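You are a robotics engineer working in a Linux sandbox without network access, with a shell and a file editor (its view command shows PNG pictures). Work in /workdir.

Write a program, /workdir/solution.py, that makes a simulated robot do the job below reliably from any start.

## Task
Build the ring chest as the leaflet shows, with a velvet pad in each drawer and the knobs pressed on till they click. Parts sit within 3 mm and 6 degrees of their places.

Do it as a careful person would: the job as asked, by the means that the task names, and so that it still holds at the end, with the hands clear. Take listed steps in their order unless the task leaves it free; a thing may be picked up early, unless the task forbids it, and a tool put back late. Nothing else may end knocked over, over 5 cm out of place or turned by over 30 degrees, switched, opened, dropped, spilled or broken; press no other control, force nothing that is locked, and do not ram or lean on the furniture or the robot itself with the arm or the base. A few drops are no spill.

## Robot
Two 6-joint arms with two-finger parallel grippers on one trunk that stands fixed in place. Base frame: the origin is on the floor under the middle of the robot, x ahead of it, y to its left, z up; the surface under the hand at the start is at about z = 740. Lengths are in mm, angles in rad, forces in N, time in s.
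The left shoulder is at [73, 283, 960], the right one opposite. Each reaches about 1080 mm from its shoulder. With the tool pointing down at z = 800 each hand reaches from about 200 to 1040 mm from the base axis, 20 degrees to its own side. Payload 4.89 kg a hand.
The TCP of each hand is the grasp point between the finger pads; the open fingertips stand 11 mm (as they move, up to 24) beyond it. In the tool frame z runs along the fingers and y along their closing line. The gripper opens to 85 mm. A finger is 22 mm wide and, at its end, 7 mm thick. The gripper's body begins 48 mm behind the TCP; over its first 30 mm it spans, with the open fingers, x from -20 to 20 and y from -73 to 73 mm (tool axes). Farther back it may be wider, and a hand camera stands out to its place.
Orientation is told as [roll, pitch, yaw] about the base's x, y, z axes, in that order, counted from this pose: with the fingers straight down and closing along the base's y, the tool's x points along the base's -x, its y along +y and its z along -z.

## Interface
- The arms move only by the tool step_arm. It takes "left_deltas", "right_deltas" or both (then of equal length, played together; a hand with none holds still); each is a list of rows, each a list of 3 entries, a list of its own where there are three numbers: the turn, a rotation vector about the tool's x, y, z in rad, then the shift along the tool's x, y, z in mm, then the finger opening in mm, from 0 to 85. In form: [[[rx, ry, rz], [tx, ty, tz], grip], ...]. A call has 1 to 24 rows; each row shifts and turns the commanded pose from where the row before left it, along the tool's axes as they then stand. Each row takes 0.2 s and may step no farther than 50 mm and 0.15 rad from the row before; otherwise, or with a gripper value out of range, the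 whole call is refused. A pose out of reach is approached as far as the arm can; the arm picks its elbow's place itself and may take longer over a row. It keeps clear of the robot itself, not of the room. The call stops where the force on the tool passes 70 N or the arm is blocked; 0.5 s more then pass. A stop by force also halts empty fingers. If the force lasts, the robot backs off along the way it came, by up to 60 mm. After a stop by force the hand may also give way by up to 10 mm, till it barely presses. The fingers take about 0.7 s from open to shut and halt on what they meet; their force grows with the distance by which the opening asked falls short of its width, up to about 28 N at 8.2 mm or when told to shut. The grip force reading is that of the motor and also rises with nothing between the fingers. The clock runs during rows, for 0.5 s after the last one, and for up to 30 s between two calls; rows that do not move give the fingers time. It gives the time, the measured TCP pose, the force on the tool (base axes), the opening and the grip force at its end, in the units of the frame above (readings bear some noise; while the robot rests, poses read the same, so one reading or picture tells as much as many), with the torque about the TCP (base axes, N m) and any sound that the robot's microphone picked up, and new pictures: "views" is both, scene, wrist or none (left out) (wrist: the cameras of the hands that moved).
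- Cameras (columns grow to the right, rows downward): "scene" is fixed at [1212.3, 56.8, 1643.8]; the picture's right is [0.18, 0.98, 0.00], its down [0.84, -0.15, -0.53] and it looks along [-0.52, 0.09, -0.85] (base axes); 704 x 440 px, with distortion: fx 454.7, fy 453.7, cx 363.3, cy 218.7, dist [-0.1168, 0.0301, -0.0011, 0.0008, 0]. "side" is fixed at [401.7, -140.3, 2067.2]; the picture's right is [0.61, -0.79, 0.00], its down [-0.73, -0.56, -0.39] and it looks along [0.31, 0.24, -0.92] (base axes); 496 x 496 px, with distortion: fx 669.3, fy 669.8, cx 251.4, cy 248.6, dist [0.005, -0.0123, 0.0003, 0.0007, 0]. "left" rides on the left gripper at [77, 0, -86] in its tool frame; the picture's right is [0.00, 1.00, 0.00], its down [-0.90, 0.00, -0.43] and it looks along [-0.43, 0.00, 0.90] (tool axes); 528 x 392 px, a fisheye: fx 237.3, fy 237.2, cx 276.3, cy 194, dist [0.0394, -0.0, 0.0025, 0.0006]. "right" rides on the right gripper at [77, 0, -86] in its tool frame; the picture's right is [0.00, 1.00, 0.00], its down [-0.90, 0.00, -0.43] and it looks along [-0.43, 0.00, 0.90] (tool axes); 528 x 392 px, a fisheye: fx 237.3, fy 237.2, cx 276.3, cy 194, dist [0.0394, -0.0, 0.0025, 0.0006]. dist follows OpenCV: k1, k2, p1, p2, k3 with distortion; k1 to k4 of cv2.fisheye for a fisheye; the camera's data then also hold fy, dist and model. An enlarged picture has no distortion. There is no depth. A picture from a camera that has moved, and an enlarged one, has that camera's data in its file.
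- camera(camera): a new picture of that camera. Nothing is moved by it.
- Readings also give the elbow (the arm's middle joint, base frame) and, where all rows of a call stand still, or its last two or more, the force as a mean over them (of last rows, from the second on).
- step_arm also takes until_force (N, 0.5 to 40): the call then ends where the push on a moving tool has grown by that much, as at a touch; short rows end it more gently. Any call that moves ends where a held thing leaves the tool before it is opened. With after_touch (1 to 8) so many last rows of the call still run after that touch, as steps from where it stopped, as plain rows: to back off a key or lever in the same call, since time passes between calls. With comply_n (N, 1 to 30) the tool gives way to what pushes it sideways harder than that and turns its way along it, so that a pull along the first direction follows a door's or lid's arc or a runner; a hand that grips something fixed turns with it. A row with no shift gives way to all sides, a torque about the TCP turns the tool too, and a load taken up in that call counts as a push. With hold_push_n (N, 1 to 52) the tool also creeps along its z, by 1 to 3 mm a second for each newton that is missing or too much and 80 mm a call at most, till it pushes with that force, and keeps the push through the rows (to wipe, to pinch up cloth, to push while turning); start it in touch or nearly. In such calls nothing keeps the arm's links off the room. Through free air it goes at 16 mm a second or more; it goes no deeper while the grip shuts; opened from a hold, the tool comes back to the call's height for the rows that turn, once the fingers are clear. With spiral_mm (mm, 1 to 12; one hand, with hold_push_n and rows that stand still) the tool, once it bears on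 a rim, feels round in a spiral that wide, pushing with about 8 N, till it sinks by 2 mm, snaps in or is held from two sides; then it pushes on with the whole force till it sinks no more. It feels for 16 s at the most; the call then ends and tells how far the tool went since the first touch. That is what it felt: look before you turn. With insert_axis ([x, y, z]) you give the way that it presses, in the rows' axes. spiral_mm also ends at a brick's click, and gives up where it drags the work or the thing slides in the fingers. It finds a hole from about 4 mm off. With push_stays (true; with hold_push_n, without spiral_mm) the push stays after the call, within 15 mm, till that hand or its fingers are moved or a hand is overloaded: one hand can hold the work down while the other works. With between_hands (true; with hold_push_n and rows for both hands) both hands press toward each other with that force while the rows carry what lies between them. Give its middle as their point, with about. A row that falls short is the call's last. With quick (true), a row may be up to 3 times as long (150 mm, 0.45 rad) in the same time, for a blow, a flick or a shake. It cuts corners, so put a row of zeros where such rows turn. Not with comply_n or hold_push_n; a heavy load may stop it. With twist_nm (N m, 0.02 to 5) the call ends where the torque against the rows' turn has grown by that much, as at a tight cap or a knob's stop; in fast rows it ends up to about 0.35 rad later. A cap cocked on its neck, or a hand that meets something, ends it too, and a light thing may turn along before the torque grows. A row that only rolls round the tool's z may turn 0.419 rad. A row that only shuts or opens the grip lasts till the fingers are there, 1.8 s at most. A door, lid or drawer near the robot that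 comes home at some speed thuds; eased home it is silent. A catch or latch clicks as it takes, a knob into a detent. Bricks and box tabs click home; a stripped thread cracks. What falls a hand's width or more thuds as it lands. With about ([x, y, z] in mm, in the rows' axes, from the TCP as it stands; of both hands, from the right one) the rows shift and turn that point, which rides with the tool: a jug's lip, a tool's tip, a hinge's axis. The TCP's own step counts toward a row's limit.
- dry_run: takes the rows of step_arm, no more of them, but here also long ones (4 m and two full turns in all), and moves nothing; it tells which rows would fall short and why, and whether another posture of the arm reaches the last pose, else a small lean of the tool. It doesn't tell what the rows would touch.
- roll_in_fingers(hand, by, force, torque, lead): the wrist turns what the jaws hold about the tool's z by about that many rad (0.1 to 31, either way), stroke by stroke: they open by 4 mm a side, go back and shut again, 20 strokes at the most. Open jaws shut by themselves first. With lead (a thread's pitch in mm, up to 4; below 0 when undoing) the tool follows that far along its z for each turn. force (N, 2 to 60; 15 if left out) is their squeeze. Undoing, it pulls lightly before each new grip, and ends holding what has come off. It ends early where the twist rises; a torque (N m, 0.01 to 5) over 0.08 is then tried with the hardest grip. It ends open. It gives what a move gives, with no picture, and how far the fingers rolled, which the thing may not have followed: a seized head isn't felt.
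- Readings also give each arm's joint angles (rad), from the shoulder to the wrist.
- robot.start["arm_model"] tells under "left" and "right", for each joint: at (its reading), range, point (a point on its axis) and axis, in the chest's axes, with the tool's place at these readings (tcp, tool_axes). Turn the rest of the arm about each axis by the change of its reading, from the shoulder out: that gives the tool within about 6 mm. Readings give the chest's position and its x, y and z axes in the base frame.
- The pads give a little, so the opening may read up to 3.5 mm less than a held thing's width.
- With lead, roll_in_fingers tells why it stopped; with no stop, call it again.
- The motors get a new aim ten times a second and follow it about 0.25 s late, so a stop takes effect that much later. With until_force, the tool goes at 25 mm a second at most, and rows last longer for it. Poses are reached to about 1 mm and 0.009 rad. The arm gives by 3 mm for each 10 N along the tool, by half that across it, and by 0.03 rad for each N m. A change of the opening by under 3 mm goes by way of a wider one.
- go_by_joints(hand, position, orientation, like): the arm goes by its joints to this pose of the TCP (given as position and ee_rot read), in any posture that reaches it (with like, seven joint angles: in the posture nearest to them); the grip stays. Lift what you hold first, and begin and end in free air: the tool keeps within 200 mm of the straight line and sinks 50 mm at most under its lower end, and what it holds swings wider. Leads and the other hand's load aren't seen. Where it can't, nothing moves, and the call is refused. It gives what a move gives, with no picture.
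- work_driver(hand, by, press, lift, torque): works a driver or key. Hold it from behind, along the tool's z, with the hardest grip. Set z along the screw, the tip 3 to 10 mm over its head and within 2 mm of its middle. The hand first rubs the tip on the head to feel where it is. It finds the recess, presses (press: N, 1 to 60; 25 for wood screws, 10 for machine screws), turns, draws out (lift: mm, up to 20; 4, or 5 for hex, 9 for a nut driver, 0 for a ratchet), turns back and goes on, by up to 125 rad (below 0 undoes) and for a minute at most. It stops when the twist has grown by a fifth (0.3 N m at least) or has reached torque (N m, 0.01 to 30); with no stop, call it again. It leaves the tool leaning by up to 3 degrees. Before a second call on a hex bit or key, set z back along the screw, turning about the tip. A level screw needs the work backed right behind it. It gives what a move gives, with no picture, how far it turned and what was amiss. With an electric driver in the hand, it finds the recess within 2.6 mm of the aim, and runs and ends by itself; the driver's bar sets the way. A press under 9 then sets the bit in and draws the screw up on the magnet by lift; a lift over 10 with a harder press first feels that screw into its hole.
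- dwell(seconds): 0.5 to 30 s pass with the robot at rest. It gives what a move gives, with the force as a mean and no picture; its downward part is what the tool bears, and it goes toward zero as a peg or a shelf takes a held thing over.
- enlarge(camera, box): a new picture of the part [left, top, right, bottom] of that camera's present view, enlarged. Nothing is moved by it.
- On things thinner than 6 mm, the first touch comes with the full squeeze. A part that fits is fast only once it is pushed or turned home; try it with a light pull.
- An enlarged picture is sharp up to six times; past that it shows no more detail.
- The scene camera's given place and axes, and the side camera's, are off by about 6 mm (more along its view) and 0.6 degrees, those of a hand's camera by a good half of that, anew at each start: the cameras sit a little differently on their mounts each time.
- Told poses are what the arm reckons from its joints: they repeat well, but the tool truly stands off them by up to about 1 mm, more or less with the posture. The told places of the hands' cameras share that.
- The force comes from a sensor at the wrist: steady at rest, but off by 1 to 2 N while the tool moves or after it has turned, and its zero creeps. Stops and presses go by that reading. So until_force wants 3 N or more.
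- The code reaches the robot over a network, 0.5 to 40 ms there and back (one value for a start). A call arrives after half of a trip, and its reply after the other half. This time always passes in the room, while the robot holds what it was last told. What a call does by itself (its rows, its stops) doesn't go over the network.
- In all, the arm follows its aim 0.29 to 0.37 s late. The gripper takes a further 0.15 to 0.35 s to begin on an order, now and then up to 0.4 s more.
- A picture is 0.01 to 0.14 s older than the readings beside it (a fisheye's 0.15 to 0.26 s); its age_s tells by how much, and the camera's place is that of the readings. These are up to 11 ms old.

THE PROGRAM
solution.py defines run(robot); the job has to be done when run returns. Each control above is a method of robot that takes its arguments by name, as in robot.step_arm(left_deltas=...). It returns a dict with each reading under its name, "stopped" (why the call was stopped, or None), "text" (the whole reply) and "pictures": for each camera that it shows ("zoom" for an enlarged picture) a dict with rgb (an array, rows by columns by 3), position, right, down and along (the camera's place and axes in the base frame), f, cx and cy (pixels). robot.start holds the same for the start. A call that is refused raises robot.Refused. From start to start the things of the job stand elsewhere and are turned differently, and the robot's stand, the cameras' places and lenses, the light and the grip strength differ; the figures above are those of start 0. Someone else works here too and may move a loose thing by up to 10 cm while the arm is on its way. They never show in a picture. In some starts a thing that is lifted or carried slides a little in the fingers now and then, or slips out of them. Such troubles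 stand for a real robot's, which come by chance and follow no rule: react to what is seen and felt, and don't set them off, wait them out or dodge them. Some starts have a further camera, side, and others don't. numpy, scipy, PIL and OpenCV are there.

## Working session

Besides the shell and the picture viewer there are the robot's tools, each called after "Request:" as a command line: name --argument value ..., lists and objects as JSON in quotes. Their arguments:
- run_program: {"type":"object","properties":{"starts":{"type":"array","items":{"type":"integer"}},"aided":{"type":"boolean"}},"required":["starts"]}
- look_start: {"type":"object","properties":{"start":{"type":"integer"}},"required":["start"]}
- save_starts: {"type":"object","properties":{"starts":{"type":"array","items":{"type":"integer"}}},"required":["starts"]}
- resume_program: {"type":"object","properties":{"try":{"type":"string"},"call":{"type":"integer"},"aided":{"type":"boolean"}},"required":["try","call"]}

Start 0 reads:
t: 0.0
left_position: [692.9, 344.5, 1026.8]
left_ee_rot: [-0.001, 0.0, -0.002]
left_force: [0.0, 0.0, 0.0]
left_torque: [0.0, 0.0, 0.0]
left_gripper_width: 85.2
left_finger_force: 0.0
left_joint angles: [-0.094, 0.34, 0.0, 1.466, 1.806, 1.571, -0.094]
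left_elbow: [201.9, 425.9, 1361.0]
right_position: [586.7, -156.4, 1076.2]
right_ee_rot: [0.0, 0.0, 0.0]
right_force: [0.0, 0.0, 0.0]
right_torque: [0.0, 0.0, 0.0]
right_gripper_width: 85.2
right_finger_force: 0.1
right_joint angles: [0.234, 0.204, 0.0, 1.515, 1.719, 1.571, 0.234]
right_elbow: [141.8, -392.9, 1376.2]
chest position: [-0.0, -0.1, 960.0]
chest axes: [[1.0, -0.0004, 0.0], [0.0004, 1.0, 0.0], [0.0, 0.0, 1.0]]
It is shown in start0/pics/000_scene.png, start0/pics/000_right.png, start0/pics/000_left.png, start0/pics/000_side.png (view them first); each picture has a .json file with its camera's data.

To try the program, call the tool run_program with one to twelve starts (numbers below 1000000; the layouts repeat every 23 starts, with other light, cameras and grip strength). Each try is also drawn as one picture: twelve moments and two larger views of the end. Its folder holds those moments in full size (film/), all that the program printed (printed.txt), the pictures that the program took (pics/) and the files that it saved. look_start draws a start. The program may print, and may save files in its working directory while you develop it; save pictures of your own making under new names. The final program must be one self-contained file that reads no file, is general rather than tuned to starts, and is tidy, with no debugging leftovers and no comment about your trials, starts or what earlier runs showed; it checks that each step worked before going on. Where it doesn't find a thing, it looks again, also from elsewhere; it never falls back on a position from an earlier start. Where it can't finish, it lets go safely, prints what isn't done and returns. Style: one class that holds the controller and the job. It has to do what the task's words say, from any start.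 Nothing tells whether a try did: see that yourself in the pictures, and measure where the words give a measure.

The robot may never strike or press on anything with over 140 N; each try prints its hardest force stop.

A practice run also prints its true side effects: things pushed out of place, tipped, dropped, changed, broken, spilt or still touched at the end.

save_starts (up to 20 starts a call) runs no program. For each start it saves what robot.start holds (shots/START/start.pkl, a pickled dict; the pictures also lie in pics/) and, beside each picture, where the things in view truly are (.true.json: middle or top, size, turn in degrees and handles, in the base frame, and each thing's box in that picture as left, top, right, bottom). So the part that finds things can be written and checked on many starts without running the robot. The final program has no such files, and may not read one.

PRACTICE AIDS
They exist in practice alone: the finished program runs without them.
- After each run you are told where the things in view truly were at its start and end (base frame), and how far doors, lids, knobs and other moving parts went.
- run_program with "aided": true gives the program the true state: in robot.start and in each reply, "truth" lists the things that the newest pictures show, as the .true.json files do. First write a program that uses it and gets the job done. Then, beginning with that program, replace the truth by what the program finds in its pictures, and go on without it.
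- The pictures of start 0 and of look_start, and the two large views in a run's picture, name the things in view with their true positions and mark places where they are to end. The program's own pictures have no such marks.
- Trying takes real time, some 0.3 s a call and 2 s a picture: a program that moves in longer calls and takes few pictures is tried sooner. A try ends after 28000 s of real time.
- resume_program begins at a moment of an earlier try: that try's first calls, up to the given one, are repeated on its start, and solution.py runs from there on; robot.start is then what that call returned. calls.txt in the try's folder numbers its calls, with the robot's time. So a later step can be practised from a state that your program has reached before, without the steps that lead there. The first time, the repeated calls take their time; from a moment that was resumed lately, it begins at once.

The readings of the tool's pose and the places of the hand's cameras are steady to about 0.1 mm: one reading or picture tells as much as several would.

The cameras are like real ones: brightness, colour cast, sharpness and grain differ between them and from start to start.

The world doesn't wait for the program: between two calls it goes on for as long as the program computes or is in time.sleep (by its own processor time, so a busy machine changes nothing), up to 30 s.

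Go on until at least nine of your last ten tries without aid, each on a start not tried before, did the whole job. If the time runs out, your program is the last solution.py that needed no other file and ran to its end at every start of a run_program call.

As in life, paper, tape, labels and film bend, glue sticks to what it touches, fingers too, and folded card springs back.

```bash
cd /workdir; ls -laR . | head -60; for f in start0/pics/*.json; do echo $f; cat $f; echo; done; nproc; free -g; python3 -c "import cv2, scipy, numpy; print(cv2.__version__, scipy.__version__, numpy.__version__)"; python3 --version
```

```text
.:
total 16
drwxr-xr-x  4 agent agent 4096 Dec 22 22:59 .
drwxr-xr-x 22 root  root  4096 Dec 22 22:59 ..
drwxr-xr-x  2 agent agent 4096 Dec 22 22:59 pics
drwxr-xr-x  3 agent agent 4096 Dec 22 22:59 start0

./pics:
total 8
drwxr-xr-x 2 agent agent 4096 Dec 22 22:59 .
drwxr-xr-x 4 agent agent 4096 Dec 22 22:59 ..

./start0:
total 12
drwxr-xr-x 3 agent agent 4096 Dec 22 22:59 .
drwxr-xr-x 4 agent agent 4096 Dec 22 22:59 ..
drwxr-xr-x 2 agent agent 4096 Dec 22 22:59 pics

./start0/pics:
total 1408
drwxr-xr-x 2 agent agent   4096 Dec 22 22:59 .
drwxr-xr-x 3 agent agent   4096 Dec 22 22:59 ..
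-rw-r--r-- 1 agent agent    266 Jan  1  1970 000_left.json
-rw-r--r-- 1 agent agent 301292 Jan  1  1970 000_left.png
-rw-r--r-- 1 agent agent    267 Jan  1  1970 000_right.json
-rw-r--r-- 1 agent agent 290571 Jan  1  1970 000_right.png
-rw-r--r-- 1 agent agent    271 Jan  1  1970 000_scene.json
-rw-r--r-- 1 agent agent 451110 Jan  1  1970 000_scene.png
-rw-r--r-- 1 agent agent    274 Jan  1  1970 000_side.json
-rw-r--r-- 1 agent agent 366038 Jan  1  1970 000_side.png
start0/pics/000_left.json
{"position": [615.5, 343.9, 1114.9], "right": [0.0012, 1.0, 0.0004], "down": [0.9021, -0.0012, 0.4317], "along": [0.4317, -0.0002, -0.9021], "f": 237.3, "cx": 276.3, "cy": 194.0, "fy": 237.2, "dist": [0.0394, -0.0, 0.0025, 0.0006], "model": "fisheye", "age_s": 0.24}
start0/pics/000_right.json
{"position": [509.2, -156.1, 1161.7], "right": [0.0003, 1.0, 0.0008], "down": [0.9023, -0.0006, 0.4312], "along": [0.4312, 0.0007, -0.9023], "f": 237.3, "cx": 276.3, "cy": 194.0, "fy": 237.2, "dist": [0.0394, -0.0, 0.0025, 0.0006], "model": "fisheye", "age_s": 0.203}
start0/pics/000_scene.json
{"position": [1212.3, 56.8, 1643.8], "right": [0.1781, 0.984, 0.0], "down": [0.8364, -0.1514, -0.5268], "along": [-0.5183, 0.0938, -0.85], "f": 454.7, "cx": 363.3, "cy": 218.7, "fy": 453.7, "dist": [-0.1168, 0.0301, -0.0011, 0.0008, 0], "model": "radial", "age_s": 0.016}
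start0/pics/000_side.json
{"position": [401.7, -140.3, 2067.2], "right": [0.6132, -0.7899, 0.0], "down": [-0.7258, -0.5635, -0.3945], "along": [0.3116, 0.2419, -0.9189], "f": 669.3, "cx": 251.4, "cy": 248.6, "fy": 669.8, "dist": [0.005, -0.0123, 0.0003, 0.0007, 0], "model": "radial", "age_s": 0.027}
2
               total        used        free      shared  buff/cache   available
Mem:               3           0           3           0           0           3
Swap:              0           0           0
4.12.0 1.16.1 2.3.5
Python 3.13.15
```

View /workdir/start0/pics/000_scene.png

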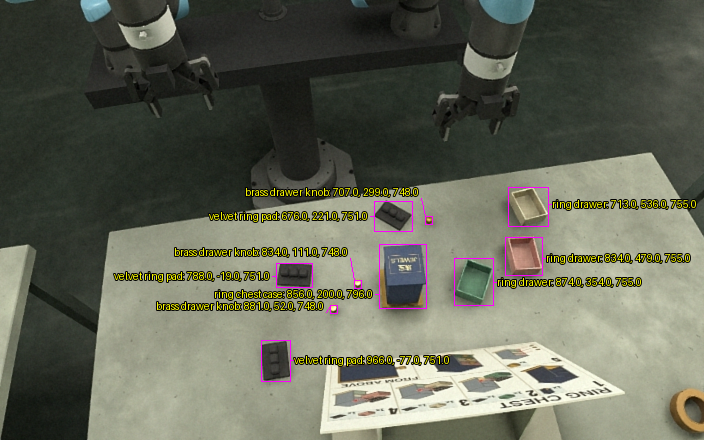

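View /workdir/start0/pics/000_right.png

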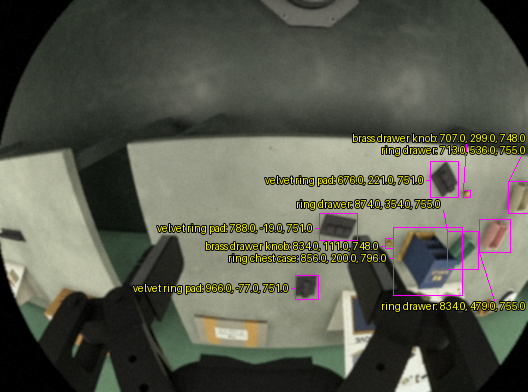

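View /workdir/start0/pics/000_left.png

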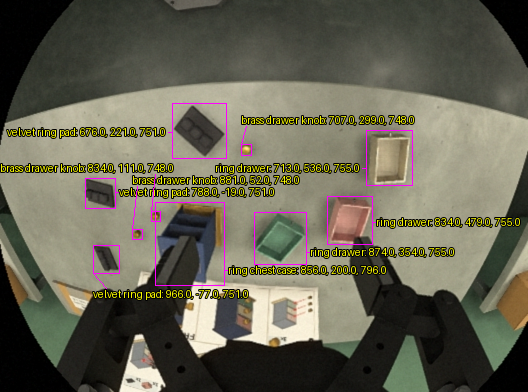

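View /workdir/start0/pics/000_side.png

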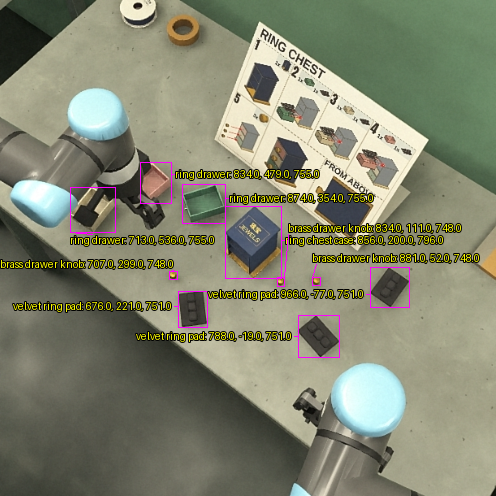

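Request:
save_starts --starts '[0,1,2,3,4,5,6,7,8,9,10,11]'

```text
shots/0: start.pkl, pics/000_scene.true.json, pics/000_right.true.json, pics/000_left.true.json, pics/000_side.true.json
shots/1: start.pkl, pics/000_scene.true.json, pics/000_right.true.json, pics/000_left.true.json, pics/000_side.true.json
shots/2: start.pkl, pics/000_scene.true.json, pics/000_right.true.json, pics/000_left.true.json, pics/000_side.true.json
shots/3: start.pkl, pics/000_scene.true.json, pics/000_right.true.json, pics/000_left.true.json, pics/000_side.true.json
shots/4: start.pkl, pics/000_scene.true.json, pics/000_right.true.json, pics/000_left.true.json, pics/000_side.true.json
shots/5: start.pkl, pics/000_scene.true.json, pics/000_right.true.json, pics/000_left.true.json, pics/000_side.true.json
shots/6: start.pkl, pics/000_scene.true.json, pics/000_right.true.json, pics/000_left.true.json, pics/000_side.true.json
shots/7: start.pkl, pics/000_scene.true.json, pics/000_right.true.json, pics/000_left.true.json, pics/000_side.true.json
shots/8: start.pkl, pics/000_scene.true.json, pics/000_right.true.json, pics/000_left.true.json, pics/000_side.true.json
shots/9: start.pkl, pics/000_scene.true.json, pics/000_right.true.json, pics/000_left.true.json, pics/000_side.true.json
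shots/10: start.pkl, pics/000_scene.true.json, pics/000_right.true.json, pics/000_left.true.json, pics/000_side.true.json
shots/11: start.pkl, pics/000_scene.true.json, pics/000_right.true.json, pics/000_left.true.json, pics/000_side.true.json
```

```bash
cd /workdir; ls shots/0 shots/0/pics; cat shots/0/pics/000_scene.true.json; echo; python3 -c "
import pickle, pprint
d=pickle.load(open('shots/0/start.pkl','rb'))
for k,v in d.items():
    if k=='pictures':
        for c,p in v.items(): print(c,{a:(b if a!='rgb' else b.shape) for a,b in p.items()})
    else: pprint.pprint((k,v),width=200)
"
```

```text
shots/0:
pics
start.pkl

shots/0/pics:
000_left.json
000_left.png
000_left.true.json
000_right.json
000_right.png
000_right.true.json
000_scene.json
000_scene.png
000_scene.true.json
000_side.json
000_side.png
000_side.true.json
{"time_s": 0.0, "things": [{"name": "ring chest case", "centre": [856.0, 200.0, 796.0], "size": [86.0, 87.0, 111.0], "yaw": -97.0, "tilt": 0, "foot_top_z": [740.0, 851.0], "box": [379, 244, 426, 308]}, {"name": "ring drawer", "centre": [874.0, 354.0, 755.0], "size": [58.0, 30.0, 84.0], "yaw": -123.0, "tilt": 90, "foot_top_z": [740.0, 770.0], "box": [454, 258, 493, 305]}, {"name": "velvet ring pad", "centre": [788.0, -19.0, 751.0], "size": [51.0, 71.0, 22.0], "yaw": -13.0, "tilt": 0, "foot_top_z": [740.0, 762.0], "box": [276, 263, 312, 287]}, {"name": "ring drawer", "centre": [713.0, 536.0, 755.0], "size": [58.0, 30.0, 84.0], "yaw": -85.0, "tilt": 90, "foot_top_z": [740.0, 770.0], "box": [508, 187, 548, 226]}, {"name": "velvet ring pad", "centre": [676.0, 221.0, 751.0], "size": [51.0, 71.0, 22.0], "yaw": 135.0, "tilt": 0, "foot_top_z": [740.0, 762.0], "box": [374, 201, 412, 231]}, {"name": "ring drawer", "centre": [834.0, 479.0, 755.0], "size": [58.0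, 30.0, 84.0], "yaw": -97.0, "tilt": 90, "foot_top_z": [740.0, 770.0], "box": [505, 237, 542, 275]}, {"name": "velvet ring pad", "centre": [966.0, -77.0, 751.0], "size": [51.0, 71.0, 22.0], "yaw": 90.0, "tilt": 0, "foot_top_z": [740.0, 762.0], "box": [261, 340, 290, 381]}, {"name": "brass drawer knob", "centre": [707.0, 299.0, 748.0], "size": [15.0, 15.0, 16.0], "yaw": 171.0, "tilt": 0, "foot_top_z": [740.0, 756.0], "box": [425, 216, 432, 224]}, {"name": "brass drawer knob", "centre": [881.0, 52.0, 748.0], "size": [15.0, 15.0, 16.0], "yaw": 122.0, "tilt": 0, "foot_top_z": [740.0, 756.0], "box": [330, 305, 337, 313]}, {"name": "brass drawer knob", "centre": [834.0, 111.0, 748.0], "size": [15.0, 15.0, 16.0], "yaw": 30.0, "tilt": 0, "foot_top_z": [740.0, 756.0], "box": [354, 280, 361, 288]}]}
('stopped', None)
('text',
 't: 0.0\n'
 'left_position: [692.9, 344.5, 1026.8]\n'
 'left_ee_rot: [-0.001, 0.0, -0.002]\n'
 'left_force: [0.0, 0.0, 0.0]\n'
 'left_torque: [0.0, 0.0, 0.0]\n'
 'left_gripper_width: 85.2\n'
 'left_finger_force: 0.0\n'
 'left_joint angles: [-0.094, 0.34, 0.0, 1.466, 1.806, 1.571, -0.094]\n'
 'left_elbow: [201.9, 425.9, 1361.0]\n'
 'right_position: [586.7, -156.4, 1076.2]\n'
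 'right_ee_rot: [0.0, 0.0, 0.0]\n'
 'right_force: [0.0, 0.0, 0.0]\n'
 'right_torque: [0.0, 0.0, 0.0]\n'
 'right_gripper_width: 85.2\n'
 'right_finger_force: 0.1\n'
 'right_joint angles: [0.234, 0.204, 0.0, 1.515, 1.719, 1.571, 0.234]\n'
 'right_elbow: [141.8, -392.9, 1376.2]\n'
 'chest position: [-0.0, -0.1, 960.0]\n'
 'chest axes: [[1.0, -0.0004, 0.0], [0.0004, 1.0, 0.0], [0.0, 0.0, 1.0]]')
('t', 0.0)
('left_position', [692.9, 344.5, 1026.8])
('left_ee_rot', [-0.001, 0.0, -0.002])
('left_force', [0.0, 0.0, 0.0])
('left_torque', [0.0, 0.0, 0.0])
('left_gripper_width', 85.2)
('left_finger_force', 0.0)
('left_joint angles', [-0.094, 0.34, 0.0, 1.466, 1.806, 1.571, -0.094])
('left_elbow', [201.9, 425.9, 1361.0])
('right_position', [586.7, -156.4, 1076.2])
('right_ee_rot', [0.0, 0.0, 0.0])
('right_force', [0.0, 0.0, 0.0])
('right_torque', [0.0, 0.0, 0.0])
('right_gripper_width', 85.2)
('right_finger_force', 0.1)
('right_joint angles', [0.234, 0.204, 0.0, 1.515, 1.719, 1.571, 0.234])
('right_elbow', [141.8, -392.9, 1376.2])
('chest position', [-0.0, -0.1, 960.0])
('chest axes', [[1.0, -0.0004, 0.0], [0.0004, 1.0, 0.0], [0.0, 0.0, 1.0]])
scene {'position': array([1212.3,   56.8, 1643.8]), 'right': array([0.1781, 0.984 , 0.    ]), 'down': array([ 0.8364, -0.1514, -0.5268]), 'along': array([-0.5183,  0.0938, -0.85  ]), 'f': 454.7, 'cx': 363.3, 'cy': 218.7, 'fy': 453.7, 'dist': array([-0.1168,  0.0301, -0.0011,  0.0008,  0.    ]), 'model': 'radial', 'age_s': 0.016, 'rgb': (440, 704, 3)}
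right {'position': array([ 509.2, -156.1, 1161.7]), 'right': array([3.e-04, 1.e+00, 8.e-04]), 'down': array([ 9.023e-01, -6.000e-04,  4.312e-01]), 'along': array([ 4.312e-01,  7.000e-04, -9.023e-01]), 'f': 237.3, 'cx': 276.3, 'cy': 194.0, 'fy': 237.2, 'dist': array([ 0.0394, -0.    ,  0.0025,  0.0006]), 'model': 'fisheye', 'age_s': 0.203, 'rgb': (392, 528, 3)}
left {'position': array([ 615.5,  343.9, 1114.9]), 'right': array([1.2e-03, 1.0e+00, 4.0e-04]), 'down': array([ 0.9021, -0.0012,  0.4317]), 'along': array([ 4.317e-01, -2.000e-04, -9.021e-01]), 'f': 237.3, 'cx': 276.3, 'cy': 194.0, 'fy': 237.2, 'dist': array([ 0.0394, -0.    ,  0.0025,  0.0006]), 'model': 'fisheye', 'age_s': 0.24, 'rgb': (392, 528, 3)}
side {'position': array([ 401.7, -140.3, 2067.2]), 'right': array([ 0.6132, -0.7899,  0.    ]), 'down': array([-0.7258, -0.5635, -0.3945]), 'along': array([ 0.3116,  0.2419, -0.9189]), 'f': 669.3, 'cx': 251.4, 'cy': 248.6, 'fy': 669.8, 'dist': array([ 0.005 , -0.0123,  0.0003,  0.0007,  0.    ]), 'model': 'radial', 'age_s': 0.027, 'rgb': (496, 496, 3)}
('arm_model',
 {'left': {'at': [-0.09372, 0.34069, 0.0, 1.46608, 1.80659, 1.57062, -0.09425],
           'axis': [[0.0, 0.0, -1.0], [-0.0935, 0.9956, 0.0], [0.0, 0.0, 0.0], [-0.0935, 0.9956, 0.0], [0.0935, -0.9956, 0.0], [0.9956, 0.0935, -0.0002], [0.0002, 0.0002, 1.0]],
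           'point': [[60.0, 420.0, 0.0], [72.9, 282.6, 0.0], [72.9, 282.6, 0.0], [202.1, 426.3, 400.6], [581.5, 461.9, 308.9], [593.4, 335.5, 308.9], [692.9, 344.8, 208.9]],
           'range': [[-2.96706, 2.96706], [-1.65806, 1.95477], [0.0, 0.0], [0.03491, 2.86234], [-1.15192, 4.76475], [-2.96706, 2.96706], [-3.05433, 3.05433]],
           'slides': [False, False, False, False, False, False, False],
           'tcp': [692.9, 344.8, 66.8],
           'tool_axes': [[-1.0, 0.0006, 0.0002], [0.0006, 1.0, -0.0002], [-0.0002, -0.0002, -1.0]]},
  'right': {'at': [0.2344, 0.20403, 0.0, 1.51512, 1.71897, 1.5701, 0.2344],
            'axis': [[0.0, 0.0, 1.0], [-0.2322, 0.9727, 0.0], [0.0, 0.0, 0.0], [-0.2322, 0.9727, 0.0], [0.2322, -0.9727, 0.0], [-0.9727, -0.2322, 0.0003], [-0.0004, 0.0005, -1.0]],
            'point': [[60.0, -420.0, 0.0], [28.0, -285.8, 0.0], [28.0, -285.8, 0.0], [142.1, -393.2, 416.2], [519.2, -303.2, 358.2], [489.7, -179.6, 358.2], [587.0, -156.3, 258.2]],
            'range': [[-2.96706, 2.96706], [-1.65806, 1.95477], [0.0, 0.0], [0.03491, 2.86234], [-1.15192, 4.76475], [-2.96706, 2.96706], [-3.05433, 3.05433]],
            'slides': [False, False, False, False, False, False, False],
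            'tcp': [586.9, -156.3, 116.2],
            'tool_axes': [[-1.0, 0.0001, 0.0004], [0.0001, 1.0, 0.0005], [-0.0004, 0.0005, -1.0]]}})
```

Request:
save_starts --starts '[12,13,14,15,16,17,18,19,20,21,22]'

```text
shots/12: start.pkl, pics/000_scene.true.json, pics/000_right.true.json, pics/000_left.true.json, pics/000_side.true.json
shots/13: start.pkl, pics/000_scene.true.json, pics/000_right.true.json, pics/000_left.true.json, pics/000_side.true.json
shots/14: start.pkl, pics/000_scene.true.json, pics/000_right.true.json, pics/000_left.true.json, pics/000_side.true.json
shots/15: start.pkl, pics/000_scene.true.json, pics/000_right.true.json, pics/000_left.true.json, pics/000_side.true.json
shots/16: start.pkl, pics/000_scene.true.json, pics/000_right.true.json, pics/000_left.true.json, pics/000_side.true.json
shots/17: start.pkl, pics/000_scene.true.json, pics/000_right.true.json, pics/000_left.true.json, pics/000_side.true.json
shots/18: start.pkl, pics/000_scene.true.json, pics/000_right.true.json, pics/000_left.true.json, pics/000_side.true.json
shots/19: start.pkl, pics/000_scene.true.json, pics/000_right.true.json, pics/000_left.true.json, pics/000_side.true.json
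shots/20: start.pkl, pics/000_scene.true.json, pics/000_right.true.json, pics/000_left.true.json, pics/000_side.true.json
shots/21: start.pkl, pics/000_scene.true.json, pics/000_right.true.json, pics/000_left.true.json, pics/000_side.true.json
shots/22: start.pkl, pics/000_scene.true.json, pics/000_right.true.json, pics/000_left.true.json, pics/000_side.true.json
```

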